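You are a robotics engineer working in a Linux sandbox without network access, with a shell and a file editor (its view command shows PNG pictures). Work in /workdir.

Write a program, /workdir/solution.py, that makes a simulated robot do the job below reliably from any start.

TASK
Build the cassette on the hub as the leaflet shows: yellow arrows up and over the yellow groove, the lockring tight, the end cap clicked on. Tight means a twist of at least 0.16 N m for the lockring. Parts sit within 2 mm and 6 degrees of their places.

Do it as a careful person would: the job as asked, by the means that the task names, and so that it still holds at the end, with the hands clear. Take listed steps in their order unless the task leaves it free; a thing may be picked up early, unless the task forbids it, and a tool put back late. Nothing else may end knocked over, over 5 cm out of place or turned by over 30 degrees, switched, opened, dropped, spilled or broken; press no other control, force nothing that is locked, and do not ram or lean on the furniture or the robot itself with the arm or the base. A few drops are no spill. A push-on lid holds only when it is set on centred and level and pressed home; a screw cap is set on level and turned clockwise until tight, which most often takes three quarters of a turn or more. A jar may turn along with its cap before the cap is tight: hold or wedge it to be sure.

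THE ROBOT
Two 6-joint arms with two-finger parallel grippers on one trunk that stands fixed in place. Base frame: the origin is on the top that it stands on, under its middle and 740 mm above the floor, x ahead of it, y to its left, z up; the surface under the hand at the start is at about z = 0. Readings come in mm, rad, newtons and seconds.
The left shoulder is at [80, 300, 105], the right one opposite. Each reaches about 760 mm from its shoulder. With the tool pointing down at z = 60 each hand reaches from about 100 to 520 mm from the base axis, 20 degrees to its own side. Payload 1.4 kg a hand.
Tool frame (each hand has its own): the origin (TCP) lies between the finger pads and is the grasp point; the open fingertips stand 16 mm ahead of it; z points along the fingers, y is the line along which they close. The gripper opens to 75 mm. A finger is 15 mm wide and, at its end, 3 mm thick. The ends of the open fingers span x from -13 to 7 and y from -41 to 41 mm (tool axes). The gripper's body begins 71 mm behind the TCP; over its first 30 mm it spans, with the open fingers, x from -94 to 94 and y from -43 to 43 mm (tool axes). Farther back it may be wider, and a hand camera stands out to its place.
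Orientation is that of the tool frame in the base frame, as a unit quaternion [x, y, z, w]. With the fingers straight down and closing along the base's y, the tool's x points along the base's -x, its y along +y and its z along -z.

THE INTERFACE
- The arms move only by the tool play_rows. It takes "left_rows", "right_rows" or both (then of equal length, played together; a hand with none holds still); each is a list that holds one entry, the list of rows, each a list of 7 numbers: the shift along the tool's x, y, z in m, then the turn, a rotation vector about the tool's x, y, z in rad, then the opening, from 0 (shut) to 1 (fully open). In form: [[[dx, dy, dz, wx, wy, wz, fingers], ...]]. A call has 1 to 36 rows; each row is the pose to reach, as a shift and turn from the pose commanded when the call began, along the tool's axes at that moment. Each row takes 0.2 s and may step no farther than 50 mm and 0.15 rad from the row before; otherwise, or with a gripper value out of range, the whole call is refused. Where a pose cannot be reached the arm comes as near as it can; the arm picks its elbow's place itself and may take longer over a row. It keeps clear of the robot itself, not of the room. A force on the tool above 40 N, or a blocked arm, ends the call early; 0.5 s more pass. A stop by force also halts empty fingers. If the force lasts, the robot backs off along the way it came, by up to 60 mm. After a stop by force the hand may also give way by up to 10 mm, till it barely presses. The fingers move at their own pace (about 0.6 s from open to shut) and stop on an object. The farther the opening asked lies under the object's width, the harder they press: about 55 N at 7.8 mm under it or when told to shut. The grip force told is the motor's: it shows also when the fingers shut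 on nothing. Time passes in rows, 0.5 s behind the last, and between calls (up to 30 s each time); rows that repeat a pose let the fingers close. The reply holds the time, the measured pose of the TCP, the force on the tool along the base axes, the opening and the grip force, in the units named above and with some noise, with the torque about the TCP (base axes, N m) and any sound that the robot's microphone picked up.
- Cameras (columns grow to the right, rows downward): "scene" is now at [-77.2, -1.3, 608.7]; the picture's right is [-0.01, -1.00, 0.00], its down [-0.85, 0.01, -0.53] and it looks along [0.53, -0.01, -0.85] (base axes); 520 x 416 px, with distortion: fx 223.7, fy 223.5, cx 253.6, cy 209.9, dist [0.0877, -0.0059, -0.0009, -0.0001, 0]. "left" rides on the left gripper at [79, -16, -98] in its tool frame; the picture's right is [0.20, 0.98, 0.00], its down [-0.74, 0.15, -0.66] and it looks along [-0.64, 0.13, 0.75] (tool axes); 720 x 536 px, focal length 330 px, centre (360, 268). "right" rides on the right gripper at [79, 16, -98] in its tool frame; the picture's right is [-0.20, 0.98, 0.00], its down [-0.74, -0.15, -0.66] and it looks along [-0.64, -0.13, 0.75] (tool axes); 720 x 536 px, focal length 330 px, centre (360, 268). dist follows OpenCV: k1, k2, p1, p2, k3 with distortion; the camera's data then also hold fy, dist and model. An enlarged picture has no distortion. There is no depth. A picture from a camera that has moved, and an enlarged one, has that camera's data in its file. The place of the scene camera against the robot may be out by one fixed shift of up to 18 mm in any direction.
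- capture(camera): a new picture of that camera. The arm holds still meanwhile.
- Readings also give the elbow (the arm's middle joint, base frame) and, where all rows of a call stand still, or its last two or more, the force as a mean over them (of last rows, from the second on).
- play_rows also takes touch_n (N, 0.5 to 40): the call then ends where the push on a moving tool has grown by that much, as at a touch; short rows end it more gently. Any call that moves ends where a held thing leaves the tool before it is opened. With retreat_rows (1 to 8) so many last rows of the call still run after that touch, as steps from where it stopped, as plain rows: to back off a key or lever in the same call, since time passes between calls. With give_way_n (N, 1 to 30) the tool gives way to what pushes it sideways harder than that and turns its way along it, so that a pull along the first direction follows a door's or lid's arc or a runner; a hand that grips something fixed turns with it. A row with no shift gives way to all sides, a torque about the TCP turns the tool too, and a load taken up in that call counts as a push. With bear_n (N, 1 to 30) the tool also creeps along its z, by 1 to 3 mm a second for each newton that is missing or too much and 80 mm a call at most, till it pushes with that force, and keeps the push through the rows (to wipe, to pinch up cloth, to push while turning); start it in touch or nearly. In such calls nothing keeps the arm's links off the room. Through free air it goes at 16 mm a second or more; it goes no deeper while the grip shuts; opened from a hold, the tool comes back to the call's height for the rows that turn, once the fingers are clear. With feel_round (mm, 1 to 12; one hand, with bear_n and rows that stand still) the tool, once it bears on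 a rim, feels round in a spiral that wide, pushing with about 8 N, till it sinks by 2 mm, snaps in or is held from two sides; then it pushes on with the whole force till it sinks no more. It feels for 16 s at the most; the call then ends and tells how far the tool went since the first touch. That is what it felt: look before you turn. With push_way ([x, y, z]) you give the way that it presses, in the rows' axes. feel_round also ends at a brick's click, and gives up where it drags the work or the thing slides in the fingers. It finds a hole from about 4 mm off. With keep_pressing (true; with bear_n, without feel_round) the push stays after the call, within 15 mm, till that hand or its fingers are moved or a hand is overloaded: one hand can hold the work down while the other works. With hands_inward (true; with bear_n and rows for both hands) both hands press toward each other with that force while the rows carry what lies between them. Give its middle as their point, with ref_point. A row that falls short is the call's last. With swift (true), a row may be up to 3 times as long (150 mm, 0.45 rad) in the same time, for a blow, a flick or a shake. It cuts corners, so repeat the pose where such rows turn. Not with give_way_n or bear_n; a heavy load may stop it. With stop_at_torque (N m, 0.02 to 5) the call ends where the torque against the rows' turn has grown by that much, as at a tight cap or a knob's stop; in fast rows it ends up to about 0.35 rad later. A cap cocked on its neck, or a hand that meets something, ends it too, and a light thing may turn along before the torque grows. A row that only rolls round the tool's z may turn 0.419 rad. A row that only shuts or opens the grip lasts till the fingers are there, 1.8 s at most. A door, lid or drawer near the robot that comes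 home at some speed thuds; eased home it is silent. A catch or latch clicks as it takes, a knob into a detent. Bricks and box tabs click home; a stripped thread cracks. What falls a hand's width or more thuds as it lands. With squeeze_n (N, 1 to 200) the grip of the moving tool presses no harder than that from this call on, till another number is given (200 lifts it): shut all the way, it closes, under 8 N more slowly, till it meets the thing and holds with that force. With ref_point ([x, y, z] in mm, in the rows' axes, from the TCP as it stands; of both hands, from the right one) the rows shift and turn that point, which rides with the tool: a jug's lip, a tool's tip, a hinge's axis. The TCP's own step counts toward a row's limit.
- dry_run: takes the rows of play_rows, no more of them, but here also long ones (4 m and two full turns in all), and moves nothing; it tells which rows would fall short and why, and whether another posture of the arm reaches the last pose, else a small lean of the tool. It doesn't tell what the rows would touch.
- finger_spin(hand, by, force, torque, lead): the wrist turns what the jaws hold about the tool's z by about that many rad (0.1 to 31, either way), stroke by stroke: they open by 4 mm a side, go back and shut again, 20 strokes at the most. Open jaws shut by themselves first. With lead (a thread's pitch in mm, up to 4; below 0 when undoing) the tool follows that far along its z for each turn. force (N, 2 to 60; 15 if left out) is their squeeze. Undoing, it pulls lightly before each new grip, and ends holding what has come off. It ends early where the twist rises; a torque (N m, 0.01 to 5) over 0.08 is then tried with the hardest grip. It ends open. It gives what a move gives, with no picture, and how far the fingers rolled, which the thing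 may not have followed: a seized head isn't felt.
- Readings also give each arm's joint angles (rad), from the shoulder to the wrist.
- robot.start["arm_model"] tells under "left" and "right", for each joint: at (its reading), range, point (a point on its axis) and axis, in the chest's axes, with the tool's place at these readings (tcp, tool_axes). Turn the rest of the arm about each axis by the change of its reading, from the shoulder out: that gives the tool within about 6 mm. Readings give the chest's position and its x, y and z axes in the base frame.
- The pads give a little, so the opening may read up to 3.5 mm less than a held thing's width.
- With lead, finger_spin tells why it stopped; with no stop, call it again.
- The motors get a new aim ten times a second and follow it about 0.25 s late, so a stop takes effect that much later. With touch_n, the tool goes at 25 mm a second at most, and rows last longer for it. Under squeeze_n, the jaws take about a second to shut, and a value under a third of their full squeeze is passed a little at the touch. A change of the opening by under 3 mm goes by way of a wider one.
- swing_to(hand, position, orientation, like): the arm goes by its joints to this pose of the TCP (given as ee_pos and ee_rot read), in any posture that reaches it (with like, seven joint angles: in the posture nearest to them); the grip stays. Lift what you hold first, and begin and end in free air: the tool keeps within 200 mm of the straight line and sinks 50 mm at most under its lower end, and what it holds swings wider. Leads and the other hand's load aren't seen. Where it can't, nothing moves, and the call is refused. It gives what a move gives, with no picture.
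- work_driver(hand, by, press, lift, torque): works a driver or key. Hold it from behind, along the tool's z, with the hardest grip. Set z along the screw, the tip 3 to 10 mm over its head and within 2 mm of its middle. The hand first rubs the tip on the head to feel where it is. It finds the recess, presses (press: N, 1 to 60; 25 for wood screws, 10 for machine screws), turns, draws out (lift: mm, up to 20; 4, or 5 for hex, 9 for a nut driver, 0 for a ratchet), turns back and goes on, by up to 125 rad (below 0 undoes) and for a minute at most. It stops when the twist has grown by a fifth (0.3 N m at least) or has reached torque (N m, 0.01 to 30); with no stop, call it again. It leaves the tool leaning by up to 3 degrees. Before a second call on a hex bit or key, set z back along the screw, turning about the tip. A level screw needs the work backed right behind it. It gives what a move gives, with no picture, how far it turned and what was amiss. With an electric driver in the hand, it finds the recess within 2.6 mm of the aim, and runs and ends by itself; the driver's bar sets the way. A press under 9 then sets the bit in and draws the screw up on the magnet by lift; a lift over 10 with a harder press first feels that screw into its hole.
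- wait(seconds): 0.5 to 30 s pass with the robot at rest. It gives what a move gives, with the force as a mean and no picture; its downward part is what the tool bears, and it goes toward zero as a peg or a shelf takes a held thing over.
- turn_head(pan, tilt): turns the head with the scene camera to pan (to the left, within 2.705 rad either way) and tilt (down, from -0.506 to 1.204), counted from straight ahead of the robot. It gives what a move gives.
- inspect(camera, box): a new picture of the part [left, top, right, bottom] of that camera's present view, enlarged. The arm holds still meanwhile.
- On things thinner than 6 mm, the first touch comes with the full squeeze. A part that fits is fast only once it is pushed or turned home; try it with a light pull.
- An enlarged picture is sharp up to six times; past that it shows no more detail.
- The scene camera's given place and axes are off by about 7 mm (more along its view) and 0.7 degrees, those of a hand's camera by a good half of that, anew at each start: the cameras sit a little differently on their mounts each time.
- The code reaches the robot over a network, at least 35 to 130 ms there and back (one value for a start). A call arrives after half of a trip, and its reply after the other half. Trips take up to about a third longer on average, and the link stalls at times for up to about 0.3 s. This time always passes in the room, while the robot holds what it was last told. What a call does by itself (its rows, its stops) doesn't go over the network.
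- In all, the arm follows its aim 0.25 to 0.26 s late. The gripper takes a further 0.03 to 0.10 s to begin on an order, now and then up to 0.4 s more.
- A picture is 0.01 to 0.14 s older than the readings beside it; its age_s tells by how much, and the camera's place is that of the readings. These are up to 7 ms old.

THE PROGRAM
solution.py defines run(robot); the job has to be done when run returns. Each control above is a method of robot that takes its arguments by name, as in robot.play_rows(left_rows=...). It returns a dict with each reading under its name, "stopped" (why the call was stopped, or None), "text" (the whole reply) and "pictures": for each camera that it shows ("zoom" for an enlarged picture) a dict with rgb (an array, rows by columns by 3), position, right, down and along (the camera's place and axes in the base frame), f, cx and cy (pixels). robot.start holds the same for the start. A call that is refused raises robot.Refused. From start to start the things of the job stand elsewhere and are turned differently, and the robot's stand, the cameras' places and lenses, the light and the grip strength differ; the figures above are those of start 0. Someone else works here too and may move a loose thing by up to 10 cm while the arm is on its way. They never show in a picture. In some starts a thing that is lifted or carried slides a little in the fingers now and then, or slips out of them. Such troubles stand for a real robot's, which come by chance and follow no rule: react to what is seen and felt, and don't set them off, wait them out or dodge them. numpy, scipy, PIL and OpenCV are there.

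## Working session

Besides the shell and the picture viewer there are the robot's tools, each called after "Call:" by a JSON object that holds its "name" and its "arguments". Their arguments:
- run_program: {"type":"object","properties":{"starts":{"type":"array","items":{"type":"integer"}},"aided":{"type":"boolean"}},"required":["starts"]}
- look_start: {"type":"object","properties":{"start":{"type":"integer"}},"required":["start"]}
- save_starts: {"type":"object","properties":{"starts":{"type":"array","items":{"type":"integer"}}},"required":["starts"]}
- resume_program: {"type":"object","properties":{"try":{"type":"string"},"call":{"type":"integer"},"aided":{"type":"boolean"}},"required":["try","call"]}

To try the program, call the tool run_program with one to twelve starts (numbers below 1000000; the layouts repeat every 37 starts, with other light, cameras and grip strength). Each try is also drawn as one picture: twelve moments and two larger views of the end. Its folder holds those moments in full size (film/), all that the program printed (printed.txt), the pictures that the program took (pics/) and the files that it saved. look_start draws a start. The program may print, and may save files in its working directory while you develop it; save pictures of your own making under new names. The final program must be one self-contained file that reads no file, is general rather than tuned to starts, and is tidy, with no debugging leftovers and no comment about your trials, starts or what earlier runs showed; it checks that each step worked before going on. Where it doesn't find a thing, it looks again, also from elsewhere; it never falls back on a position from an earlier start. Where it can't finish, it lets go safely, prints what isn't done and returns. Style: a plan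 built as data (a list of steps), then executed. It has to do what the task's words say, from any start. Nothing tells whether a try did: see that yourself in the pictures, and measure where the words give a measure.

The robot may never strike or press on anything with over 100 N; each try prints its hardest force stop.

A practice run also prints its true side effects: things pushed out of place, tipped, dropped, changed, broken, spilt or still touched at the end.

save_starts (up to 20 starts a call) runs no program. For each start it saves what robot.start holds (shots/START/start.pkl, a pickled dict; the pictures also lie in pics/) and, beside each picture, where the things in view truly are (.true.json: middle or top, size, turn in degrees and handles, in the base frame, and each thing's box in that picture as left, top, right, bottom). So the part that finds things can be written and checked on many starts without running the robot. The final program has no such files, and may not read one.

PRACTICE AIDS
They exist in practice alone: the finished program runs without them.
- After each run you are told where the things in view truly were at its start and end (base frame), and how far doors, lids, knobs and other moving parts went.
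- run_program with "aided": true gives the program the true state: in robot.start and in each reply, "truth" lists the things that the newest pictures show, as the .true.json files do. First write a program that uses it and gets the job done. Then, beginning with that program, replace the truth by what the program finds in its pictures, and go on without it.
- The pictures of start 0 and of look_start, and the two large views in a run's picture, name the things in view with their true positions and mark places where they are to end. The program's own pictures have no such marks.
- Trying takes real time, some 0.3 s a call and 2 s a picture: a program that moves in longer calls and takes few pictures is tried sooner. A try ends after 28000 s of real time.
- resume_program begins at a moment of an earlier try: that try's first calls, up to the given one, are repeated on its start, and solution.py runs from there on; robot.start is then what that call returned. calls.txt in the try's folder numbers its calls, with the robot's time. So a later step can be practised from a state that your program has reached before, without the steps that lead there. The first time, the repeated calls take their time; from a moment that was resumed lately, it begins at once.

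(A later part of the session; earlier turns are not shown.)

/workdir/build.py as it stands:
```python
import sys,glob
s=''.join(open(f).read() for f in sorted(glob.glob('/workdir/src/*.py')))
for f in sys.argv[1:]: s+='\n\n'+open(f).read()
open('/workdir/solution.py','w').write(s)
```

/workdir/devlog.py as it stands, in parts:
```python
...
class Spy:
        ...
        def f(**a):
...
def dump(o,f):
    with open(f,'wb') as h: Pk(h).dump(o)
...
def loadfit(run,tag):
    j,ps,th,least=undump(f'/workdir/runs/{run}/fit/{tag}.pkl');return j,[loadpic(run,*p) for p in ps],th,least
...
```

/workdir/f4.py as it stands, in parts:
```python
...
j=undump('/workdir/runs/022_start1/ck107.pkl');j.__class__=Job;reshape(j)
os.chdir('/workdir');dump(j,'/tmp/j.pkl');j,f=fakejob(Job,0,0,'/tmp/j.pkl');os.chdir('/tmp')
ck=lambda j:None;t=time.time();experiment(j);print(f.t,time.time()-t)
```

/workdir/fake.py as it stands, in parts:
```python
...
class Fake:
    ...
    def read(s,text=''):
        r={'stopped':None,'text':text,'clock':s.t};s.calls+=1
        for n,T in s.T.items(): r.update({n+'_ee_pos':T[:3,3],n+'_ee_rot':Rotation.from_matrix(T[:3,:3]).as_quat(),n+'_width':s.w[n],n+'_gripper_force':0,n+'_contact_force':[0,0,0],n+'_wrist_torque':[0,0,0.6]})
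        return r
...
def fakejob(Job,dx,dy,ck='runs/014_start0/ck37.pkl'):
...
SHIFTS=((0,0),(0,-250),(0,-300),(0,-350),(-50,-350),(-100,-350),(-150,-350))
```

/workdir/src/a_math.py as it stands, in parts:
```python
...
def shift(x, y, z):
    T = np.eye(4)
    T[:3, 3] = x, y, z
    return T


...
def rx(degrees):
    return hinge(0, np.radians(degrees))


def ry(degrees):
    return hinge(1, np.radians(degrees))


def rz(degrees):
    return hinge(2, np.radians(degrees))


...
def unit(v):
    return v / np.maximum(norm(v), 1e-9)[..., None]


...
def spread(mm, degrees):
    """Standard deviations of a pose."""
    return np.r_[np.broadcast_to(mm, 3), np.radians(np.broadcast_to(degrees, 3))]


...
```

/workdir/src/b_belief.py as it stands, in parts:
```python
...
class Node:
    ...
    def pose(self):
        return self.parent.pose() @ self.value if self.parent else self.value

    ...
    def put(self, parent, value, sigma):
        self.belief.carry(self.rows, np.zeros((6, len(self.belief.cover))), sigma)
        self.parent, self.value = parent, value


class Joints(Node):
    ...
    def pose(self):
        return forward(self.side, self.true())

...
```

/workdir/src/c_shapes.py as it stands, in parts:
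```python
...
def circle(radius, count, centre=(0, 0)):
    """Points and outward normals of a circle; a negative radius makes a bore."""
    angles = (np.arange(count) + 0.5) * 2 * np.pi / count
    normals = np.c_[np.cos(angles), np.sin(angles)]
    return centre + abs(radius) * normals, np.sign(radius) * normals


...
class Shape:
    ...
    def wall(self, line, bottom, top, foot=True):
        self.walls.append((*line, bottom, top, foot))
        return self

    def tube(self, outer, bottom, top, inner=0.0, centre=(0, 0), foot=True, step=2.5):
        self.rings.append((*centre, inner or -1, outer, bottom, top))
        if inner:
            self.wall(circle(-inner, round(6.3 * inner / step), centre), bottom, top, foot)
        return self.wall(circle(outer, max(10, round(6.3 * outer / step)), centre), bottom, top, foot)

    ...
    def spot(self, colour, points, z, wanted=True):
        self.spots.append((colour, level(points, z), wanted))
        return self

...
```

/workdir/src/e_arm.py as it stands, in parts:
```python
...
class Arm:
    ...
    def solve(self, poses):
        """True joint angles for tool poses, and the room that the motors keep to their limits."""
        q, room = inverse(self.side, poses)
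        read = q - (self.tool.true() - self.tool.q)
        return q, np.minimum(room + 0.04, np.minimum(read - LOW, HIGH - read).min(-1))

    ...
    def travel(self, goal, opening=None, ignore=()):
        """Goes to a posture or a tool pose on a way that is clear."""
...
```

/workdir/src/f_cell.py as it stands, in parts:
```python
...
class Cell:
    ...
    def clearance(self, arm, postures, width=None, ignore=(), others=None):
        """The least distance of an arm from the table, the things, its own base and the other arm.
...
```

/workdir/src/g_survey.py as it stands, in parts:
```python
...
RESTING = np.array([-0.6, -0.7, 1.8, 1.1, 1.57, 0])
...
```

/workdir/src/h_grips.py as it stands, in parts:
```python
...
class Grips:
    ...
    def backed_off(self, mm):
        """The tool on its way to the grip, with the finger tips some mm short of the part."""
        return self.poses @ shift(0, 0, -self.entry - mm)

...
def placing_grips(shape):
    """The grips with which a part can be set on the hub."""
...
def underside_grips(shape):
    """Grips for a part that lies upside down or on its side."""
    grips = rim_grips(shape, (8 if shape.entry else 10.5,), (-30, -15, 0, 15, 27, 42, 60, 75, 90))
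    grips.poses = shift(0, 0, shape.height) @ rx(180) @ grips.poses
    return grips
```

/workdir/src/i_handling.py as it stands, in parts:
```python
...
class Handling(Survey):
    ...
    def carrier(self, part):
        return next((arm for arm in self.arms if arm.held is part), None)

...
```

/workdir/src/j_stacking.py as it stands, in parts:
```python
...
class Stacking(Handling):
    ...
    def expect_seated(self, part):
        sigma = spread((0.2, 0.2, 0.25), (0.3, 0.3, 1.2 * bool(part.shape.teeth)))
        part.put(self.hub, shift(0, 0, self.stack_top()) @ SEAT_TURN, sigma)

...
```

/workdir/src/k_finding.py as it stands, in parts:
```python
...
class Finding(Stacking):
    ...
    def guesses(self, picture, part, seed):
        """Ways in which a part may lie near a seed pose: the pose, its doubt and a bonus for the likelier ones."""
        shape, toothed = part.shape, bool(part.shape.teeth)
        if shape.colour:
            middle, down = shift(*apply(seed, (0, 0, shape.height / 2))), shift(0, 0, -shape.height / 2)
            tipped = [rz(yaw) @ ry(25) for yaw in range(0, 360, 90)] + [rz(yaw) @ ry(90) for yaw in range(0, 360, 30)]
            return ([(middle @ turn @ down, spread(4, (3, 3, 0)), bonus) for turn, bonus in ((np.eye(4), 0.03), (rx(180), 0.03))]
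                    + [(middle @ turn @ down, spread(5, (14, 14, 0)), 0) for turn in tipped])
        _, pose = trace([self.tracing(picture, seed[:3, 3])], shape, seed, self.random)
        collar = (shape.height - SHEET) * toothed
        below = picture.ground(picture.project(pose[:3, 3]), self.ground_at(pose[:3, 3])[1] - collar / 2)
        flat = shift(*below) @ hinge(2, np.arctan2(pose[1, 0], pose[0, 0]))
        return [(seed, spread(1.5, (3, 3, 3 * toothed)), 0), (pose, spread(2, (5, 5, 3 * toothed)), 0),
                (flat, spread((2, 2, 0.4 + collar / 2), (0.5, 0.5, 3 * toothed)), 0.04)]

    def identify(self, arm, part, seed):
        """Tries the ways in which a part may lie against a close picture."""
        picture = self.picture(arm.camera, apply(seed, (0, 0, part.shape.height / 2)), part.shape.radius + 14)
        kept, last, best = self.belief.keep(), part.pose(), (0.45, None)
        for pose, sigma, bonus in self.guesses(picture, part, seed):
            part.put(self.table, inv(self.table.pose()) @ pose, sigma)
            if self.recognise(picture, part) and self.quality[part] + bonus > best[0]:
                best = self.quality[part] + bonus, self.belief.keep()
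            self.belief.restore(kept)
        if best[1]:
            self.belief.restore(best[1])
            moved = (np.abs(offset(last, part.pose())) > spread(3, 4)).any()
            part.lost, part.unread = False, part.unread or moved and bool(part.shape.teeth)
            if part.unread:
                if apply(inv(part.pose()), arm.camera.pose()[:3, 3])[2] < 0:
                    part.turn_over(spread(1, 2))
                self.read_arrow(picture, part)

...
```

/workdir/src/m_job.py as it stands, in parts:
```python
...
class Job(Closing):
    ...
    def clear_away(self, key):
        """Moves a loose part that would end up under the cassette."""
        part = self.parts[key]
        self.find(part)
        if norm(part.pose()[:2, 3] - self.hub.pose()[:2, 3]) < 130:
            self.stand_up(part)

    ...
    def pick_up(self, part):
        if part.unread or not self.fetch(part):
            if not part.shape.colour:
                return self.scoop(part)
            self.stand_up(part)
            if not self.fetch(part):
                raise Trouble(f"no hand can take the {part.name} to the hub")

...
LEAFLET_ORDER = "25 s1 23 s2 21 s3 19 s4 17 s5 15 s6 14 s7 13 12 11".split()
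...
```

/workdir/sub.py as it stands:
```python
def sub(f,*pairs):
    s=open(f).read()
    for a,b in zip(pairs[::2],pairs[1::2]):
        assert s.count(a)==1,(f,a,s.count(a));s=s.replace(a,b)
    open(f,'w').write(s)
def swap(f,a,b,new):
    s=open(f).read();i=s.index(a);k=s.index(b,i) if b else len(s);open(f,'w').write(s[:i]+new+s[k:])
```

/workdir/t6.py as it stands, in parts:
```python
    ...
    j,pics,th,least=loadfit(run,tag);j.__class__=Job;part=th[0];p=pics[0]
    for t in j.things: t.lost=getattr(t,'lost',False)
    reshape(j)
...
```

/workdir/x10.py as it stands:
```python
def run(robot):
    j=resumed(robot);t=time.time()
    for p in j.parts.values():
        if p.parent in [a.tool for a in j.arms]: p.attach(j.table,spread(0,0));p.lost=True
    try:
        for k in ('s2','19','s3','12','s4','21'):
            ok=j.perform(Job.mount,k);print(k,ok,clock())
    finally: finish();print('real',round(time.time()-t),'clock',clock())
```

```bash
cd /workdir; sed -n 200,278p src/c_shapes.py; cat src/f_cell.py src/g_survey.py
```

```text
    return shape


def post_shape():
    """The pole that carries the head; it leans back."""
    return Shape().block(0, 110, 48).block(110, 250, 32, (-12, 0)).block(250, 450, 45, (-50, 0)).block(450, 700, 65, (-85, 0))


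def neighbours_shape():
    """The room that the work places on either side take up, from the foot of the hub."""
    shape = Shape().block(0, 55, centre=(150, 790), half=(290, 400)).block(0, 140, centre=(280, 790), half=(220, 400))
    shape.block(0, 135, centre=(200, -945), half=(290, 400))
    return shape.block(0, 330, centre=(370, 830), half=(220, 400)).block(0, 330, centre=(400, -1005), half=(220, 400))


def polar(radius, degrees):
    return np.stack([radius * np.cos(np.radians(degrees)), radius * np.sin(np.radians(degrees))], -1)


def arcs(radius, spans, step=6.0):
    """Points and normals on arcs of a circle; a negative radius makes a bore."""
    angles = np.concatenate([np.linspace(a + 2, b - 2, max(2, round((b - a) / step))) for a, b in spans])
    return polar(abs(radius), angles), polar(np.sign(radius), angles)


def flanks(radius, spans):
    """The radial sides of splines."""
    angles = np.ravel(spans)
    return polar(radius, angles), polar(1, angles + np.tile([-90, 90], len(spans)))


def ring_shape(radius, height, teeth=0, entry=-0.5, engaged=-4.0, colour=None):
    """A part that goes on the hub. The origin is the middle of its underside, which first meets
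    the hub at the height entry and is surely on it at the height engaged."""
    shape = Shape().block(0, height, radius)
    shape.radius, shape.height, shape.teeth, shape.colour = radius, height, teeth, colour
    shape.entry, shape.engaged = entry, engaged
    return shape


def sprocket_shape(teeth, collar=0.0):
    """The x axis runs through the yellow arrow."""
    pitch, half, top = 6.35 / np.sin(np.pi / teeth), 180 / teeth, collar + SHEET
    seat = (pitch, 0) - polar(4.15, np.array([60, 30, 0]))
    corner = seat[0] + np.arange(2, 6, 0.01)[:, None] * polar(1, -30)
    flank = apply(rz(half), level(np.vstack([corner[np.abs(norm(corner) - pitch - 2).argmin()], seat]), 0))[:, :2]
    tooth = polyline(np.vstack([flank[::-1] * [1, -1], flank]), 2.2)
    tabs = np.array([(-12.5, 12.5)] + [(angle - 7.5, angle + 7.5) for angle in range(40, 360, 40)])
    gaps = np.c_[tabs[:, 1], np.r_[tabs[1:, 0], 347.5]]
    shape = ring_shape(pitch + 2, top, teeth).wall(around(tooth, 2 * half * np.arange(teeth)), collar, top)
    for line in (arcs(-16.45, tabs), arcs(-17.75, gaps), flanks(17.1, tabs)):
        shape.wall(line, 0, top, foot=False)
    shape.rings.append((0, 0, 16.4, pitch + 1.5, collar, top))
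    return shape.spot("yellow", grid([19.8, 20.5] if teeth < 14 else [21, 22.5], [-0.6, 0, 0.6]), top + 0.05)


def spacer_shape():
    return ring_shape(21.3, SPACER).tube(21.3, 0, SPACER, inner=17.65, step=2)


def lockring_shape():
    shape = ring_shape(20, 12, entry=0, engaged=0.4, colour="purple")
    shape.wall(circle(19.4, 60), 11, 12, foot=False).wall(circle(19.9, 40), 5, 5.1)
    shape.wall(circle(-11.5, 36), 0, 12).wall(circle(14.5, 40), 0, 1)
    shape.rings += [(0, 0, 11.5, 19.6, 5, 12), (0, 0, 11.5, 14.5, 0, 5)]
    shape.threaded = True
    return shape.spot("purple", circle(15.5, 24)[0], 12).spot("purple", circle(26, 24)[0], 11, False)


def cap_shape():
    shape = ring_shape(9.5, 16, entry=12, engaged=9.5, colour="yellow")
    shape.tube(9.45, 0, 16, step=1.3).wall(circle(-6.1, 30), 16, 16).wall(circle(-7.7, 30), 0, 0)
    return shape.spot("yellow", circle(7.8, 20)[0], 16).spot("yellow", circle(15, 20)[0], 15, False)


PLATE, SHEET, SPACER, BORE, TOP = 7.7, 1.6, 2.35, 17.3, 141.2
POSTS = [(x, y) for x in (-96, -24, 48) for y in (105, 35, -35, -105) if (x, y) != (48, 35)]
SLOTS = {25: (55, 57.5), 23: (55, -57.5), 21: (0, -57.5), 19: (-55, 57.5), 17: (0, 57.5), 15: (-55, -57.5)}
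LEAFLET, LEAN = (426, 305), 31


# ---------------------------------------------------------------------------------- work place

JOINT_COSTS = np.array([2, 2, 1.5, 1, 0.7, 0.4])


def block_distance(points, blocks):
    """Distance from points to the nearest of some blocks."""
    beyond = np.abs(points[:, None] - blocks[:, :3]) - blocks[:, 3:6]
    flat = np.hypot(beyond[..., 0].clip(0), beyond[..., 1].clip(0)) + beyond[..., :2].max(-1).clip(None, 0) - blocks[:, 6]
    return (np.hypot(flat.clip(0), beyond[..., 2].clip(0)) + np.maximum(flat, beyond[..., 2]).clip(None, 0)).min(1)


class Cell:
    """The robot, the things around it and what is believed about them."""

    def __init__(self, robot):
        self.robot, self.belief, self.random = robot, Belief(), np.random.default_rng(1)
        self.right, self.left = self.arms = Arm(self, "right", 1), Arm(self, "left", -1)
        data = robot.start["pictures"]["scene"]
        self.head = Node(self.belief, None, camera_pose(data), spread(0, 0))
        self.scene = Camera(self.belief, "scene", self.head, np.eye(4), spread((7, 7, 11), 0.6), data)
        self.table = Node(self.belief, None, np.eye(4), spread((0, 0, 2), (0.05, 0.05, 0)))
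        self.things, self.sounds = [], []
        self.add("head post", post_shape(), self.table, np.eye(4), spread(0, 0))

    def add(self, name, shape, parent, value, sigma):
        self.things.append(Thing(self.belief, name, shape, parent, value, sigma))
        return self.things[-1]

    def other(self, arm):
        return self.left if arm is self.right else self.right

    # ---- seeing

    def hidden(self, points, eye, thing):
        hidden = np.zeros(len(points), bool)
        if not isinstance(thing.shape, FingerShape) and len(points):
            for arm in self.arms:
                hidden |= arm.hides(points, eye)
            for cover in self.things:
                local = inv(cover.pose())
                if cover is not thing and cover.shape.rings and not cover.lost:
                    hidden |= behind_rings(apply(local, points), apply(local, eye), cover.shape.rings)
                if cover is not thing and cover.shape.screen is not None:
                    hidden |= behind_planes(apply(local, points), apply(local, eye), cover.shape.screen)
        return hidden

    def picture(self, camera, point=None, radius=None):
        """A picture of the whole view, or of a ball around a point."""
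        box = [0, 0, *map(int, camera.size)] if point is None else camera.box(point, radius)
        data = self.robot.inspect(camera=camera.name, box=box)["pictures"]["zoom"]
        if camera is self.scene:
            self.head.value = camera_pose(data)
        return Picture(data, camera)

    def fit(self, pictures, things, least=None):
        """Corrects the belief by pictures, unless one of the things in least matches worse than
        its value there. Returns whether it did."""
        kept = self.belief.keep()
        self.quality = refine(self.belief, pictures, things, self.hidden, self.random)
        if any(self.quality[thing] < value for thing, value in (least or {}).items()):
            self.belief.restore(kept)
            return False
        return True

    def covered(self, picture, height=0.0, screens=()):
        """A mask of the places in a picture where an arm or one of some screens hides a level."""
        (columns, rows), eye = picture.size // 6, picture.camera.pose()[:3, 3]
        points = picture.ground(grid(np.arange(columns), np.arange(rows)) * 6 + 3, height)
        mask = np.any([arm.hides(points, eye) for arm in self.arms] + [
            behind_planes(apply(inv(thing.pose()), points), apply(inv(thing.pose()), eye), thing.shape.screen) for thing in screens], 0)
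        return cv2.resize(cv2.dilate(np.uint8(mask.reshape(columns, rows).T), np.ones((3, 3))), tuple(map(int, picture.size))) > 0

    def scan(self, picture, shape, poses, covered=False):
        """How well the colours of a shape show in a picture, for each of many poses (0 to 1)."""
        scores = []
        for colour, spots, wanted in shape.spots:
            pixels = picture.project(apply(poses, spots))
            shown = picture.sample(np.where(covered, 0.5, cv2.blur(picture.colour(colour), (5, 5))), pixels)
            scores.append(((shown if wanted else 1 - shown) * picture.inside(pixels)).mean(-1))
        return np.prod(scores, 0)

    def viewpoint(self, arm, point, distance, way, play=20.0, avoid=(), radius=20.0):
        """A posture from which the hand's camera sees a point and a radius around it past the shut
        fingers, from about a distance and a direction. The other arm may be in the postures in avoid."""
        count, random, way, other = 16000, self.random, unit(np.asarray(way, float)), self.other(arm)
        ways = unit(way + random.normal(size=(count, 3)) * random.uniform(0.05, 0.9, (count, 1)))
        ranges = distance * (0.85 + 1.3 * random.random(count) ** 2)
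        eyes = np.tile(np.eye(4), (count, 1, 1))
        across = unit(np.cross(ways, random.normal(size=(count, 3))))
        eyes[:, :3] = np.stack([across, np.cross(across, ways), -ways, point + ways * ranges[:, None]], -1)
        aside, below = random.uniform(-25, 25, count), random.uniform(17, 28, count)
        q, room = arm.solve(eyes @ rx(-below) @ ry(aside) @ inv(arm.camera.value))
        cost = (np.degrees(np.arccos(np.clip(ways @ way, -1, 1))) / play + 3 * np.abs(np.log(ranges / distance))
                + 0.25 * norm(q - arm.tool.true()) + np.abs(aside) / 60 + 2 * (0.3 - room).clip(0))
        others, able = list(avoid) or [other.tool.true()], np.flatnonzero((room > 0.08) & (ways[:, 2] > 0.25))
        hidden = np.mean([other.hides(eyes[able, :3, 3], spot, posture) for posture in others
                          for spot in point + level(circle(radius, 6)[0], 0)], 0)
        cost = cost[able] + 8 * hidden
        best, order = (np.inf, None), np.argsort(cost)
        for some in np.array_split(order, 1 + len(order) // 100):
            if not len(some) or cost[some[0]] > best[0]:
                break
            gaps = self.clearance(arm, q[able[some]], SLIT, others=others)
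            total = np.where(gaps > 14, cost[some] + 0.25 * (28 - gaps).clip(0), np.inf)
            if total.min() < best[0]:
                best = total.min(), q[able[some[total.argmin()]]]
        if best[1] is None:
            raise Trouble(f"the {arm.name} camera finds no free view")
        return best[1]

    # ---- keeping clear

    def clearance(self, arm, postures, width=None, ignore=(), others=None):
        """The least distance of an arm from the table, the things, its own base and the other arm.
        That one may be in any of the postures in others; with none, it makes way as far as it can."""
        centres, radii, link = arm.balls(postures, width, arm.held not in ignore)
        moving = link > 0
        base = norm(centres[:, link > 3, None] - centres[:, None, link < 2]) - radii[link > 3, None] - radii[link < 2]
        centres, radii = centres[:, moving], radii[moving]
        gaps = centres[..., 2] - self.table.pose()[2, 3] + (0 if self.table not in ignore else 1e3)
        other = self.other(arm)
        for thing in self.things:
            if thing.shape.bulk and thing not in ignore and not thing.lost and thing is not arm.held and thing is not other.held:
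                blocks, local = np.array(thing.shape.bulk), apply(inv(thing.pose()), centres)
                reach = (np.abs(blocks[:, :3]) + blocks[:, 3:6] + blocks[:, 6:] * [1, 1, 0]).max(0)
                near = (np.abs(local) < reach + 45 + radii[:, None]).all(-1)
                gaps[near] = np.minimum(gaps[near], block_distance(local[near], blocks))
        gaps = np.minimum((gaps - radii).min(1), base.min((1, 2)) + 11)
        shoulder = np.array([(70, -300 * other.side, 125)]), np.array([62])
        for theirs, sizes, *_ in [other.balls(q) for q in ([other.tool.true()] if others is None else others)] or [shoulder]:
            gaps = np.minimum(gaps, (distances(centres, theirs) - radii[:, None] - sizes).min((1, 2)))
        return np.minimum(gaps, 45)

    def route(self, arm, goal, width, ignore=()):
        """Postures that lead to a goal with room to spare. Random trees grow from both ends until
        they meet; the room asked for shrinks the longer that takes."""
        ends = np.array([arm.tool.true(), goal])
        end_gaps, end_poses = self.clearance(arm, ends, width, ignore), forward(arm.side, ends)

        def reach(start, end):
            """How far the straight way is free, and whether all of it is."""
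            q = np.linspace(start, end, 3 + int(norm((end - start) * JOINT_COSTS) * 14))
            away = norm(forward(arm.side, q)[:, None, :3, 3] - end_poses[:, :3, 3])
            free = self.clearance(arm, q, width, ignore) >= np.minimum((end_gaps - 2 + 0.006 * margin * away).min(1), margin)
            return (end, True) if free.all() else (q[max(0, free.argmin() - 2)], False)

        def grow(tree, target):
            way = tree[norm((np.array([way[-1] for way in tree]) - target) * JOINT_COSTS).argmin()]
            q, arrived = reach(way[-1], target)
            tree.append(way + [q])
            return arrived

        exits, room = arm.solve(np.array([shift(0, 0, up) @ T @ shift(0, 0, -back) for up, back in ((50, 0), (0, 50), (60, 40), (110, 0))
                                          for T in end_poses]))
        hints = np.vstack([ends[::-1], np.where(room[:, None] > 0.05, exits, np.tile(ends, (4, 1))),
                           [np.r_[q[0], folded, q[4:]] for folded in ((-0.3, 1.4, 0.9), (-0.9, 2.0, 0.8)) for q in ends]])
        trees = [[ends[0]]], [[ends[1]]]
        for k, margin in enumerate(np.geomspace(1, 0.002, 1500) * 22 + 8):
            target = hints[k] if k < len(hints) else (
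                self.random.dirichlet([1.6 / len(hints)] * len(hints)) @ hints + self.random.normal(size=6) * min(0.1 + k / 500, 0.5))
            target = target if k < len(hints) else np.clip(target, np.maximum(LOW + 0.12, [-9, -9, 0.6, -9, -9, -9]), HIGH - 0.12)
            grow(trees[k % 2], target)
            if grow(trees[1 - k % 2], trees[k % 2][-1][-1]):
                way = np.array(trees[0][-1] + trees[1][-1][-2::-1])
                stops, way = [ends[0]], np.linspace(way[:-1], way[1:], 4, axis=1)[:, 1:].reshape(-1, 6)
                while len(way):
                    far = next((n for n in range(len(way) - 1, 0, -1) if reach(stops[-1], way[n])[1]), 0)
                    stops, way = stops + [way[far]], way[far + 1:]
                return stops[1:]
        raise Trouble(f"the {arm.name} arm finds no free way")


# -------------------------------------------------------------------------------------- survey

PARKED = np.array([-1.9, 0.15, 1.35, 0.85, 1.57, 0])
RESTING = np.array([-0.6, -0.7, 1.8, 1.1, 1.57, 0])
ON_TRAY = {"14": ((-24, 35), 148), "13": ((-96, 105), 171), "12": ((-24, -105), 194), "11": ((-96, -35), 217)}
SPACER_POSTS = [(-24, 105), (48, 105), (-96, 35), (-24, -35), (48, -35), (-96, -105), (48, -105)]


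class Survey(Cell):
    """Finds the fixtures and calibrates the arms on them."""

    def __init__(self, robot):
        super().__init__(robot)
        self.stand, self.tray = self.fixture("hub", stand_shape()), self.fixture("tray", tray_shape())
        self.rack, self.leaflet = self.fixture("rack", rack_shape()), self.fixture("leaflet", leaflet_shape(), LEAN - 90)
        self.hub = self.add("freehub", freehub_shape(), self.stand, shift(0, 0, TOP), spread(0.3, (0.05, 0.05, 0.3)))
        self.fixtures, self.parts = [self.stand, self.hub, self.tray, self.rack], {}
        self.add("feet of the posts", post_feet_shape(), self.tray, np.eye(4), spread(0, 0))
        self.add("next work places", neighbours_shape(), self.stand, np.eye(4), spread(0, 0))
        self.expect_parts()

    def fixture(self, name, shape, tilt=0.0):
        return self.add(name, shape, Node(self.belief, self.table, np.eye(4), spread(0, 0)), ry(tilt), spread(0, 0))

    def expect_parts(self):
        """Expects the sprockets and the spacers in their holders; the other parts may lie anywhere."""
        for teeth, (x, y) in SLOTS.items():
            shape = sprocket_shape(teeth)
            place = shift(x + SHEET / 2, y, 8.2 + shape.radius) @ ry(-90)
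            self.parts[str(teeth)] = self.add(f"{teeth}-tooth sprocket", shape, self.rack, place, spread((0.5, 1, 0.7), (0.3, 1, 2)))
        lying = spread((0.7, 0.7, 0.1), (0.1, 0.1, 3))
        for key, (post, yaw) in ON_TRAY.items():
            shape = sprocket_shape(int(key), SPACER if int(key) < 13 else 0)
            self.parts[key] = self.add(f"{key}-tooth sprocket", shape, self.tray, shift(*post, 24) @ rz(yaw), lying)
        for k, post in enumerate(SPACER_POSTS, 1):
            self.parts[f"s{k}"] = self.add(f"spacer {k}", spacer_shape(), self.tray, shift(*post, 24), lying * [1, 1, 1, 1, 1, 0])
        for key, shape in (("lockring", lockring_shape()), ("end cap", cap_shape())):
            self.parts[key] = self.add(key, shape, None, np.eye(4), spread(0, 0))
            self.parts[key].lost = True

    def open_view(self):
        """Lifts both hands, calibrates their cameras on the fingers and turns the arms aside."""
        for arm in self.arms:
            raised = np.r_[arm.tool.q[0], -0.35, 1.35, 1.15, 1.57, 0]
            if not arm.follow([np.r_[arm.tool.q[0], -0.2, arm.tool.q[2:]], raised], FULL_OPENING):
                raise Trouble(f"the {arm.name} arm cannot be raised")
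            for stop in (np.r_[PARKED[0], raised[1:]], PARKED):
                tips = apply(arm.pose(), (0, 0, -8))
                self.fit([self.picture(arm.camera, tips, 42)], [arm.fingers], {arm.fingers: 0.5})
                if not arm.follow([stop]):
                    raise Trouble(f"the {arm.name} arm cannot be turned aside")
            if arm.camera.doubt(arm.tool)[2] > 1.5:
                raise Trouble(f"the {arm.name} camera does not see its fingers")

    def locate(self, picture, thing, middle, reach, step, yaws):
        """Searches a picture for a fixture, around a place and up to some mm from it."""
        places = grid(*(np.arange(-far, far + 1, step) for far in reach), yaws)
        poses = shifts(*(middle + places[:, :2]).T, 0) @ rz(places[:, 2])
        covered = self.covered(picture)
        scores = np.concatenate([self.scan(picture, thing.shape, part @ thing.value, covered)
                                 for part in np.array_split(poses, 1 + len(poses) // 4000)])
        best = (scores * np.exp(-0.15 * norm(places[:, :2] / reach) ** 2)).argmax()
        thing.parent.put(self.table, poses[best], spread((16, 16, 0.15), (0, 0, 4)))
        return scores[best] > 0.12

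    def turn_head(self, pan, tilt):
        self.robot.turn_head(pan=float(pan), tilt=float(tilt))
        return self.picture(self.scene)

    def locate_beside(self, picture, thing):
        """Searches for a fixture that stands beside or behind the hub."""
        side, reach = {self.tray: ((0, -220), 60), self.rack: ((0, 220), 60), self.leaflet: ((170, 0), 140)}[thing]
        return self.locate(picture, thing, self.stand.pose()[:2, 3] + side, (reach, reach), reach / 15, np.arange(-15, 16, 3))

    def find_fixtures(self):
        if not any(self.locate(self.turn_head(pan, 0.95), self.stand, (330, -150), (280, 700), 6, [0]) for pan in (0, -0.7, 0.7)):
            raise Trouble("the hub is not in sight")
        x, y = self.stand.pose()[:2, 3]
        self.turn_head(np.arctan2(y, x + 60), np.arctan2(560, np.hypot(x + 100, y)))
        views = {self.rack: (0, 170, 20, 230), self.tray: (0, -170, 20, 260), self.leaflet: (230, 0, 130, 350)}
        pictures = {thing: self.picture(self.scene, (x + dx, y + dy, z), radius) for thing, (dx, dy, z, radius) in views.items()}
        for thing, picture in pictures.items():
            if not self.locate_beside(picture, thing):
                raise Trouble(f"the {thing.name} is not in sight")
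        for thing, picture in pictures.items():
            if not self.fit([picture], [self.stand, self.hub, thing], {thing: 0.4}):
                self.fit([picture], [self.stand, self.hub])

    def calibrate(self):
        """Looks at the fixtures with each hand from several sides."""
        for arm, plate in zip(self.arms, (self.tray, self.rack)):
            views = [(self.stand, 260, (-0.4, -0.4, 1)), (plate, 260, (-0.5, 0.1, 1)), (self.hub, 190, (-0.1, -0.7, 1)),
                     (self.hub, 190, (-0.6, 0.1, 1)), (plate, 330, (-0.8, 0.3, 1)), (self.stand, 300, (-0.8, 0, 1))]
            seen = []
            for thing, distance, way in views:
                point = apply(thing.pose(), (0, 0, 70 if thing is self.stand else 0))
                try:
                    arm.travel(self.viewpoint(arm, point, distance, np.multiply(way, (1, arm.side, 1))), SLIT)
                except Trouble:
                    continue
                picture = self.picture(arm.camera)
                if self.fit([picture], self.fixtures, {thing: 0.35}) or (
                        thing is plate and self.locate_beside(picture, plate) and self.fit([picture], self.fixtures, {plate: 0.35})):
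                    seen.append(thing)
                if thing is self.hub:
                    self.fit([self.picture(arm.camera, apply(thing.pose(), (0, 0, -15)), 40)], [self.hub, self.stand], {thing: 0.35})
                if len(seen) > 3 and plate in seen:
                    break
            if len(seen) < 2 or plate not in seen:
                raise Trouble(f"the {arm.name} camera does not make out the fixtures")
            arm.travel(RESTING)
```

```bash
cd /workdir; python - <<'EOF'
exec(open('sub.py').read())
sub('src/c_shapes.py','''    shape.tube(9.45, 0, 16, step=1.3).wall(circle(-6.1, 30), 16, 16).wall(circle(-7.7, 30), 0, 0)
''','''    shape.wall(circle(9.45, 46), 0, 16).wall(circle(9.45, 30), 12.4, 12.4, foot=False)
    shape.wall(circle(-6.1, 36), 12.5, 16).wall(circle(-7.7, 36), 0, 0, foot=False)
    shape.rings += [(0, 0, 7.7, 9.45, 0, 16), (0, 0, 6.1, 9.45, 11.4, 16)]
''')
sub('src/k_finding.py','''            tipped = [rz(yaw) @ ry(25) for yaw in range(0, 360, 90)] + [rz(yaw) @ ry(90) for yaw in range(0, 360, 30)]
            return ([(middle @ turn @ down, spread(4, (3, 3, 0)), bonus) for turn, bonus in ((np.eye(4), 0.03), (rx(180), 0.03))]
                    + [(middle @ turn @ down, spread(5, (14, 14, 0)), 0) for turn in tipped])
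''','''            return ([(middle @ turn @ down, spread(4, (3, 3, 0)), 0.03) for turn in (np.eye(4), rx(180))]
                    + [(middle @ rz(yaw) @ ry(25) @ down, spread(5, (14, 14, 0)), 0) for yaw in range(0, 360, 90)]
                    + [(middle @ rz(yaw) @ ry(90) @ down, spread(4, (10, 4, 0)), 0) for yaw in range(0, 360, 20)])
''')
s=open('t6.py').read()
s=s.replace("    for t in j.things: t.lost","    if part.name!='end cap': continue\n    for t in j.things: t.lost")
open('t6.py','w').write(s)
EOF
ls runs | grep 019; time python t6.py /tmp/m1.png $(ls runs | grep 019)
```

```text
019_start10
019_start12
019_start13
019_start14
019_start16
019_start20
019_start21
019_start28
019_start30
019_start31
019_start7
019_start9
0 10 0051 end  up0.00 dn0.00 best0.40 [444. 215.   9.] [ 1.   -0.06 -0.02] next 0.37 [-1.    0.05  0.01]
1 12 0052 end  up0.57 dn0.38 best0.57 [ 360. -163.   -0.] [0. 0. 1.] next 0.38 [-0.02  0.01 -1.  ]
2 13 0053 end  up0.00 dn0.00 best0.00 [299. -29.   9.] [-0.  0.  1.] next 0.00 [ 0. -0. -1.]
3 13 0058 end  up0.00 dn0.00 best0.00 [299. -29.   9.] [-0.  0.  1.] next 0.00 [ 0. -0. -1.]
4 14 0051 end  up0.00 dn0.45 best0.45 [254.  32.  17.] [ 0.01  0.01 -1.  ] next 0.00 [0. 0. 1.]
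5 16 0052 end  up0.00 dn0.00 best0.00 [302. -33.   9.] [-0. -0.  1.] next 0.00 [ 0. -0. -1.]
6 16 0056 end  up0.59 dn0.41 best0.59 [ 343. -443.    1.] [-0.01  0.    1.  ] next 0.41 [ 0.02 -0.01 -1.  ]
7 20 0052 end  up0.52 dn0.00 best0.52 [456.  50.  -0.] [ 0.01 -0.    1.  ] next 0.00 [-0. -0. -1.]
8 21 0052 end  up0.00 dn0.00 best0.00 [307. -24.   9.] [-0. -0.  1.] next 0.00 [ 0. -0. -1.]
9 21 0057 end  up0.00 dn0.00 best0.00 [308. -25.   9.] [ 0. -0.  1.] next 0.00 [-0. -0. -1.]
10 21 0068 end  up0.00 dn0.00 best0.00 [308. -26.   9.] [-0.  0.  1.] next 0.00 [ 0. -0. -1.]
11 28 0052 end  up0.52 dn0.00 best0.52 [ 188. -226.    1.] [ 0. -0.  1.] next 0.00 [ 0. -0. -1.]
12 30 0051 end  up0.00 dn0.00 best0.49 [305. -32.  13.] [-0.99 -0.12  0.  ] next 0.42 [0.99 0.12 0.  ]
13 31 0063 end  up0.61 dn0.00 best0.61 [ 441. -255.    7.] [-0.01  0.    1.  ] next 0.00 [-0. -0. -1.]
14 7 0053 end  up0.54 dn0.50 best0.54 [ 240. -383.    1.] [-0.    0.01  1.  ] next 0.50 [ 0.01 -0.   -1.  ]
15 9 0051 end  up0.58 dn0.00 best0.58 [417.  -2.   2.] [-0.01 -0.01  1.  ] next 0.00 [-0. -0. -1.]
real	1m45.654s
user	3m4.929s
sys	0m0.291s
```

View /tmp/m1.png

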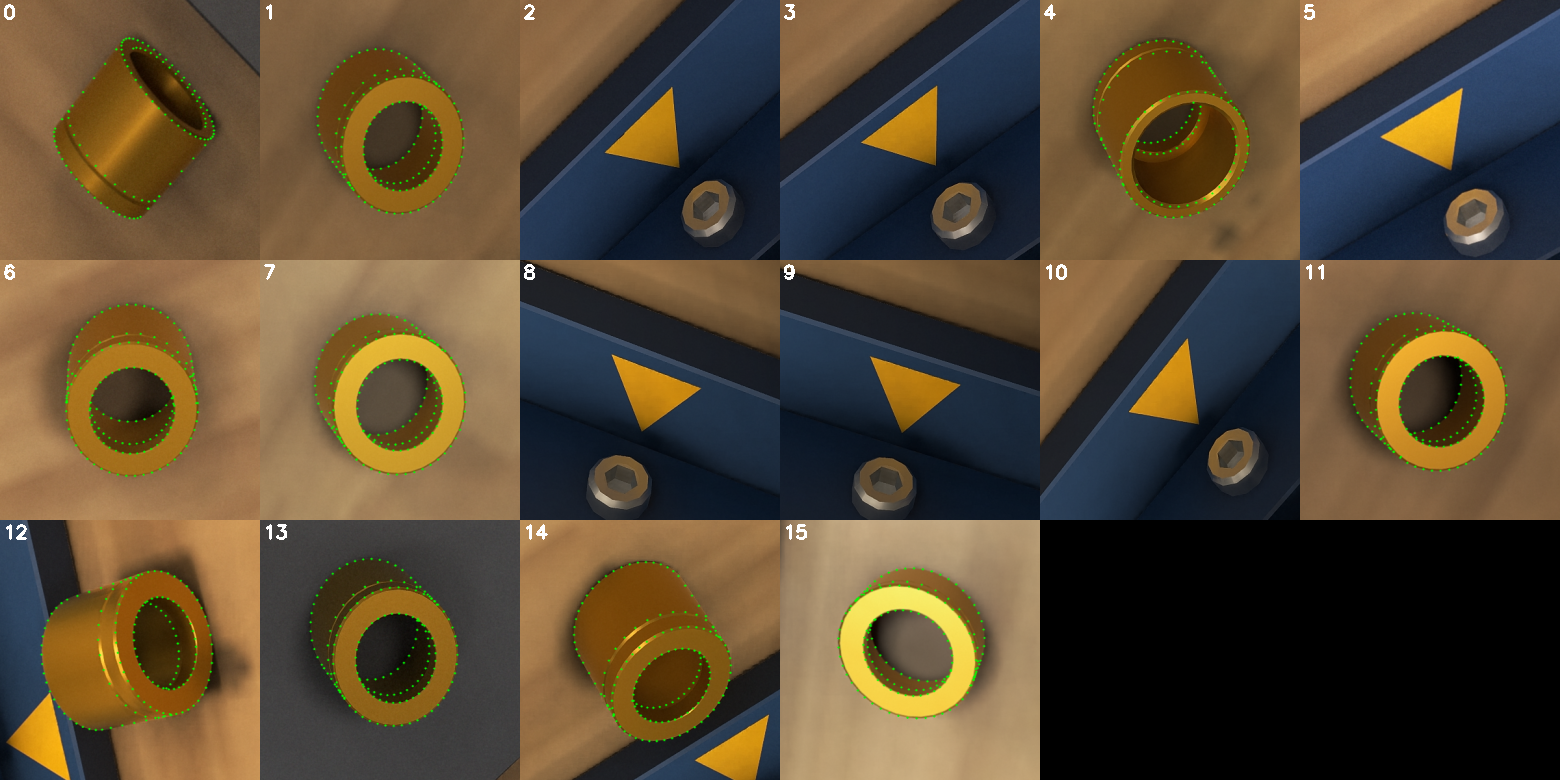

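```bash
cd /workdir; python - <<'EOF'
exec(open('sub.py').read())
sub('src/c_shapes.py','shape.wall(circle(-6.1, 36), 12.5, 16)','shape.wall(circle(-6.1, 36), 16, 16, foot=False)',
'''    return shape.spot("yellow", circle(7.8, 20)[0], 16).spot("yellow", circle(15, 20)[0], 15, False)''','''    return shape.spot("yellow", circle(7.8, 20)[0], 16).spot("yellow", circle(8.5, 12)[0], 1)''')
sub('src/k_finding.py','part.pose(), (0.45, None)','part.pose(), (0.38 if part.shape.colour else 0.45, None)')
EOF
cat f1.py fake.py; time python t6.py /tmp/m1.png $(ls runs | grep 019)
```

```text
exec(open('fake.py').read())
ck=lambda j:None
_route=Cell.route
def route(self,arm,goal,width,ignore=()):
    t=time.time()
    try: r=_route(self,arm,goal,width,ignore)
    except Trouble:
        e=np.array([arm.tool.true(),goal]);print('  NOROUTE',arm.name,[f.name for f in traceback.extract_stack()[1:-1] if f.name!='g'],e.round(2).tolist(),forward(arm.side,e)[:,:3,3].round().tolist(),self.clearance(arm,e,width,ignore),self.clearance(arm,e,width,ignore,[]),'other',self.other(arm).tool.q,round(time.time()-t,1));raise
    if time.time()-t>2: print('  slow route',arm.name,round(time.time()-t,1))
    return r
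Cell.route=route
_leave=Closing.leave
Closing.leave=lambda s,arm,part,h:_leave(s,arm,part,RING_SEAT if part.shape.threaded and SPY.r.strokes>2 else h)
if __name__=='__main__':
  for dx,dy in [SHIFTS[int(a)] for a in sys.argv[1:]] or SHIFTS:
    j,f=fakejob(Job,dx,dy);t=time.time()
    for k,(post,yaw) in ON_TRAY.items(): j.parts[k].value=shift(*post,24)@rz(yaw);j.parts[k].unread=True
    for k,p in(('lockring',(220,-100)),('end cap',(200,-180))): j.parts[k].put(j.table,shift(*p,0) if dy==0 else shift(p[0]+dx*.2,p[1]*.5-60,0),spread(1,0));j.parts[k].lost=False
    j.at=('read_arrows','14','13','12','11');go_on(j)
    print(dx,dy,j.at,'sim',round(f.t),'calls',f.calls,'pics',f.npic,'real',round(time.time()-t),flush=True)
# kinematic stand-in for the robot: catches crashes and planning failures offline
exec(open('load.py').read())
class Fake:
    class Refused(Exception): pass
    def __init__(s,j):
        s.j=j;s.start=None;s.T={a.name:forward(a.side,a.tool.q) for a in j.arms};s.w={a.name:a.width for a in j.arms};s.least={'left':0,'right':0};s.t=0;s.calls=0;s.npic=0
    def read(s,text=''):
        r={'stopped':None,'text':text,'clock':s.t};s.calls+=1
        for n,T in s.T.items(): r.update({n+'_ee_pos':T[:3,3],n+'_ee_rot':Rotation.from_matrix(T[:3,:3]).as_quat(),n+'_width':s.w[n],n+'_gripper_force':0,n+'_contact_force':[0,0,0],n+'_wrist_torque':[0,0,0.6]})
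        return r
    def play_rows(s,**a):
        n0='left' if 'left_rows' in a else 'right';T0=s.T[n0]
        for n in s.T:
            if n+'_rows' in a:
                rows=np.array(a[n+'_rows'][0]);assert 1<=len(rows)<=36
                P=[np.eye(4)]+[frame(r[:3]*1000,r[3:6]) for r in rows]
                for p,q in zip(P,P[1:]):
                    o=offset(p,q)
                    if norm(o[:3])>50 or norm(o[3:])>0.15: raise Exception('row too long %s'%o)
                s.T[n]=s.T[n]@P[-1];o=rows[-1,6]*75
                if o>s.least[n]: s.least[n]=0 if o>0 else s.least[n]
                s.w[n]=max(o,s.least[n]);s.t+=0.2*len(rows)+0.6
        r=s.read('heard: snap')
        if 'stop_at_torque' in a:
            s.strokes=getattr(s,'strokes',0)+1
            if s.strokes>3: r['stopped']='torque';r['text']='now the measured';s.T[n0]=T0;r.update({k:v for k,v in s.read().items() if k not in('stopped','text')})
        return r
    def swing_to(s,hand,position,orientation,like): s.T[hand]=pose_of(position,orientation);return s.read()
    def wait(s,seconds): return s.read()
def fakejob(Job,dx,dy,ck='runs/014_start0/ck37.pkl'):
    global SPY
    j=undump(ck);j.__class__=Job;reshape(j)
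    for t in j.fixtures+[j.leaflet]:
        if t.parent.parent is j.table: t.parent.value=shift(dx,dy,0)@t.parent.value
    f=Fake(j);j.robot=spy(f);j.quality={t:0.6 for t in j.things}
    class P: pass
    def pic(camera,point=None,radius=None):
        if point is not None: camera.box(point,radius)
        f.npic+=1;f.t+=0.3;p=P();p.camera=camera;return p
    j.picture=pic;j.fit=lambda *a,**k:True;j.tinted=lambda *a:True;j.read_arrow=lambda p,part:setattr(part,'unread',False) or True
    for a in j.arms:
        def lean(forces,point,q=None,a=a):
            F=np.asarray(forces,float);return inverse(a.side,shifts(*(F*(0.3,0.3,1.5)).T)@forward(a.side,a.aim))[0]-a.aim
        a.lean=lean
    g=j.grasp
    def grasp(arm,part,grip):
        fi=arm.fingers_to
        def ft(o,**k):
            f.least[arm.name]=grip.width-1;return fi(o,**k)
        arm.fingers_to=ft
        try: return g(arm,part,grip)
        finally: del arm.fingers_to
    j.grasp=grasp
    return j,f
LOGF=open('/tmp/fake.txt','w')
SHIFTS=((0,0),(0,-250),(0,-300),(0,-350),(-50,-350),(-100,-350),(-150,-350))
0 10 0051 end  up0.00 dn0.00 best0.42 [444. 215.   9.] [ 1.   -0.06 -0.02] next 0.39 [-1.    0.05  0.01]
1 12 0052 end  up0.62 dn0.41 best0.62 [ 360. -163.   -0.] [0. 0. 1.] next 0.41 [-0.02  0.01 -1.  ]
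2 13 0053 end  up0.00 dn0.00 best0.00 [299. -29.   9.] [-0.  0.  1.] next 0.00 [ 0. -0. -1.]
3 13 0058 end  up0.00 dn0.00 best0.00 [299. -29.   9.] [-0.  0.  1.] next 0.00 [ 0. -0. -1.]
4 14 0051 end  up0.00 dn0.49 best0.49 [254.  32.  17.] [ 0.01  0.   -1.  ] next 0.00 [0. 0. 1.]
5 16 0052 end  up0.00 dn0.00 best0.00 [302. -33.   9.] [-0. -0.  1.] next 0.00 [ 0. -0. -1.]
6 16 0056 end  up0.65 dn0.46 best0.65 [ 343. -443.    1.] [-0.01  0.    1.  ] next 0.46 [ 0.02 -0.01 -1.  ]
7 20 0052 end  up0.55 dn0.00 best0.55 [456.  50.  -1.] [ 0.01 -0.    1.  ] next 0.00 [-0. -0. -1.]
8 21 0052 end  up0.00 dn0.00 best0.00 [307. -24.   9.] [-0. -0.  1.] next 0.00 [ 0. -0. -1.]
9 21 0057 end  up0.00 dn0.00 best0.00 [308. -25.   9.] [ 0. -0.  1.] next 0.00 [-0. -0. -1.]
10 21 0068 end  up0.00 dn0.00 best0.00 [308. -26.   9.] [-0.  0.  1.] next 0.00 [ 0. -0. -1.]
11 28 0052 end  up0.48 dn0.41 best0.48 [ 189. -227.    0.] [ 0.   -0.01  1.  ] next 0.41 [-0.01  0.   -1.  ]
12 30 0051 end  up0.39 dn0.00 best0.53 [305. -32.  12.] [-0.99 -0.12  0.  ] next 0.42 [0.99 0.12 0.  ]
13 31 0063 end  up0.66 dn0.37 best0.66 [ 441. -255.    7.] [-0.01  0.    1.  ] next 0.37 [ 0.24 -0.01 -0.97]
14 7 0053 end  up0.62 dn0.53 best0.62 [ 240. -383.    2.] [0.01 0.01 1.  ] next 0.53 [ 0.01 -0.01 -1.  ]
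15 9 0051 end  up0.58 dn0.00 best0.58 [417.  -2.   2.] [-0.01 -0.02  1.  ] next 0.00 [-0. -0. -1.]
real	2m27.776s
user	3m25.832s
sys	0m0.396s
```

```bash
cd /workdir; cat > f6.py <<'EOF'
exec(open('f1.py').read().split("if __name__")[0])
def axis(p,z):
    z=unit(np.array(z,float));x=unit(np.cross(z,(0.3,1,0.1)));T=shift(*p);T[:3,:3]=np.c_[x,np.cross(z,x),z];return T
CASES={'10':(0,(444,215,9),(1,-.06,0)),'14':(0,(254,32,16),(0,0,-1)),'30':(0,(305,-32,12),(-1,-.12,0)),'20':(0,(456,50,0),(0,0,1)),'31':(0,(441,-255,7.7),(0,0,1)),'7':(4,(240,-383,0),(0,0,1)),'9':(0,(417,-2,0),(0,0,1)),'12':(6,(360,-163,0),(0,0,1)),'28':(1,(189,-227,0),(0,0,1))}
for name in sys.argv[1:] or CASES:
    s,p,z=CASES[name];j,f=fakejob(Job,*SHIFTS[s]);t=time.time();part=j.parts['end cap'];part.put(j.table,axis(p,z),spread(1,1));part.lost=False;j.find=lambda p:None
    for a in j.arms: a.travel(RESTING)
    print(name,'hub',j.hub.pose()[:3,3].round(),'rack',j.rack.pose()[:3,3].round())
    try:
        j.clear_away('end cap');print('  after clear_away',part.pose()[:3,3].round(),part.pose()[:3,2])
        for k in LEAFLET_ORDER: j.expect_seated(j.parts[k])
        j.pick_up(part);print('  ok',j.carrier(part).name,round(f.t),round(time.time()-t))
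    except Trouble as e: print('  TROUBLE',e)
EOF
python f6.py
```

```text
10 hub [350. -30. 142.] rack [334. 183.   1.]
  after clear_away [444. 215.  10.] [ 1.   -0.06 -0.  ]
  TROUBLE no hand reaches the end cap
14 hub [350. -30. 142.] rack [334. 183.   1.]
  after clear_away [170. -70.   1.] [0. 0. 1.]
  ok right 50 3
30 hub [350. -30. 142.] rack [334. 183.   1.]
  after clear_away [170. -70.   1.] [0. 0. 1.]
  ok right 49 2
20 hub [350. -30. 142.] rack [334. 183.   1.]
  after clear_away [456.  50.   1.] [ 0. -0.  1.]
  ok right 17 1
31 hub [350. -30. 142.] rack [334. 183.   1.]
  after clear_away [ 441. -255.    9.] [ 0. -0.  1.]
  ok right 14 0
7 hub [ 300. -380.  142.] rack [ 284. -167.    1.]
  after clear_away [150. -80.   1.] [0. 0. 1.]
  ok right 36 3
9 hub [350. -30. 142.] rack [334. 183.   1.]
  after clear_away [170. -70.   1.] [0. 0. 1.]
  ok right 46 2
12 hub [ 200. -380.  142.] rack [ 184. -167.    1.]
  after clear_away [ 360. -163.    1.] [ 0. -0.  1.]
  TROUBLE no hand reaches the end cap
28 hub [ 350. -280.  142.] rack [334. -67.   1.]
  after clear_away [ 189. -227.    1.] [ 0. -0.  1.]
  ok right 14 0
```

```bash
cd /workdir; cat > f6.py <<'EOF'
exec(open('f1.py').read().split("if __name__")[0])
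def axis(p,z):
    z=unit(np.array(z,float));x=unit(np.cross(z,(0.3,1,0.1)));T=shift(*p);T[:3,:3]=np.c_[x,np.cross(z,x),z];return T
CASES={'10':('0051',(444,215,9),(1,-.06,0)),'12':('0052',(360,-163,0),(0,0,1)),'20':('0052',(456,50,0),(0,0,1)),'31':('0063',(441,-255,7.7),(0,0,1))}
def case(name):
    tag,p,z=CASES[name];j0=loadfit('019_start'+name,tag)[0];j0.__class__=Job;dump(j0,'/tmp/j.pkl')
    j,f=fakejob(Job,0,0,'/tmp/j.pkl');part=j.parts['end cap'];part.put(j.table,axis(p,z),spread(1,1));part.lost=False;j.find=lambda p:None
    for a in j.arms: a.travel(RESTING)
    print(name,'hub',j.hub.pose()[:3,3].round(),'rack',j.rack.pose()[:3,3].round(),'leaflet',j.leaflet.pose()[:3,3].round(),j.leaflet.pose()[:3,1])
    return j,f,part
if __name__=='__main__':
  for name in sys.argv[1:] or CASES:
    j,f,part=case(name);t=time.time()
    try:
        j.clear_away('end cap');print('  after clear_away',part.pose()[:3,3].round(),part.pose()[:3,2])
        for k in LEAFLET_ORDER: j.expect_seated(j.parts[k])
        j.pick_up(part);print('  ok',j.carrier(part).name,round(f.t),round(time.time()-t))
    except Trouble as e:
        print('  TROUBLE',e)
        for nm,g in (('tops',placing_grips(part.shape)),('unders',underside_grips(part.shape))):
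            for a in j.arms:
                P=np.array([part.pose()@g.poses,part.pose()@g.backed_off(20),shift(0,0,30)@part.pose()@g.poses]);q,room=a.solve(P);ok=room.min(0)>0.05
                if ok.any():
                    c=np.array([j.clearance(a,r[ok],g.opening,(part,),[]) for r in q]);k=np.argsort(-(c-np.array([1.5,8,8])[:,None]).min(0))[:3];print('   ',nm,a.name,ok.sum(),c[:,k].T.round(1).tolist(),P[0][ok][k][:,:3,2].round(2).tolist())
EOF
python f6.py; ls runs/019_start10/ runs/019_start10/raw | head -80 | tr '\n' ' '
```

```text
10 hub [360. -32. 144.] rack [348. 183.   3.] leaflet [539.   6.   3.] [ 0.05  1.   -0.  ]
  after clear_away [444. 215.  12.] [ 1.   -0.06 -0.  ]
  ok left 17 1
12 hub [ 212. -374.  142.] rack [ 193. -160.    0.] leaflet [ 403. -374.    0.] [-0.02  1.    0.  ]
  after clear_away [ 360. -163.    0.] [ 0. -0.  1.]
  ok right 15 0
20 hub [339. -31. 141.] rack [322. 184.  -0.] leaflet [507.  -4.  -1.] [0.07 1.   0.  ]
  after clear_away [456.  50.  -1.] [ 0. -0.  1.]
  ok right 20 1
31 hub [338. -28. 141.] rack [322. 186.  -0.] leaflet [516. -59.  -1.] [ 0.  1. -0.]
  after clear_away [ 441. -255.    7.] [0. 0. 1.]
  ok right 17 0
runs/019_start10/: calls.pkl calls.txt ck39.pkl ck68.pkl dev.txt film film.png fit lag.pkl pics printed.txt raw solution.py  runs/019_start10/raw: 0003.png 0005.png 0009.png 0011.png 0013.png 0015.png 0016.png 0017.png 0019.png 0021.png 0023.png 0024.png 0026.png 0027.png 0030.png 0032.png 0034.png 0035.png 0037.png 0038.png 0042.png 0044.png 0045.png 0048.png 0050.png 0051.png 0053.png 0054.png 0055.png 0056.png 0057.png 0059.png 0060.png 0061.png 0062.png 0063.png 0064.png 0065.png 0067.png 0068.png 
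```

```bash
cd /workdir; python build.py devlog.py x10.py; python -c "import solution"
```

```text
(no output)
```

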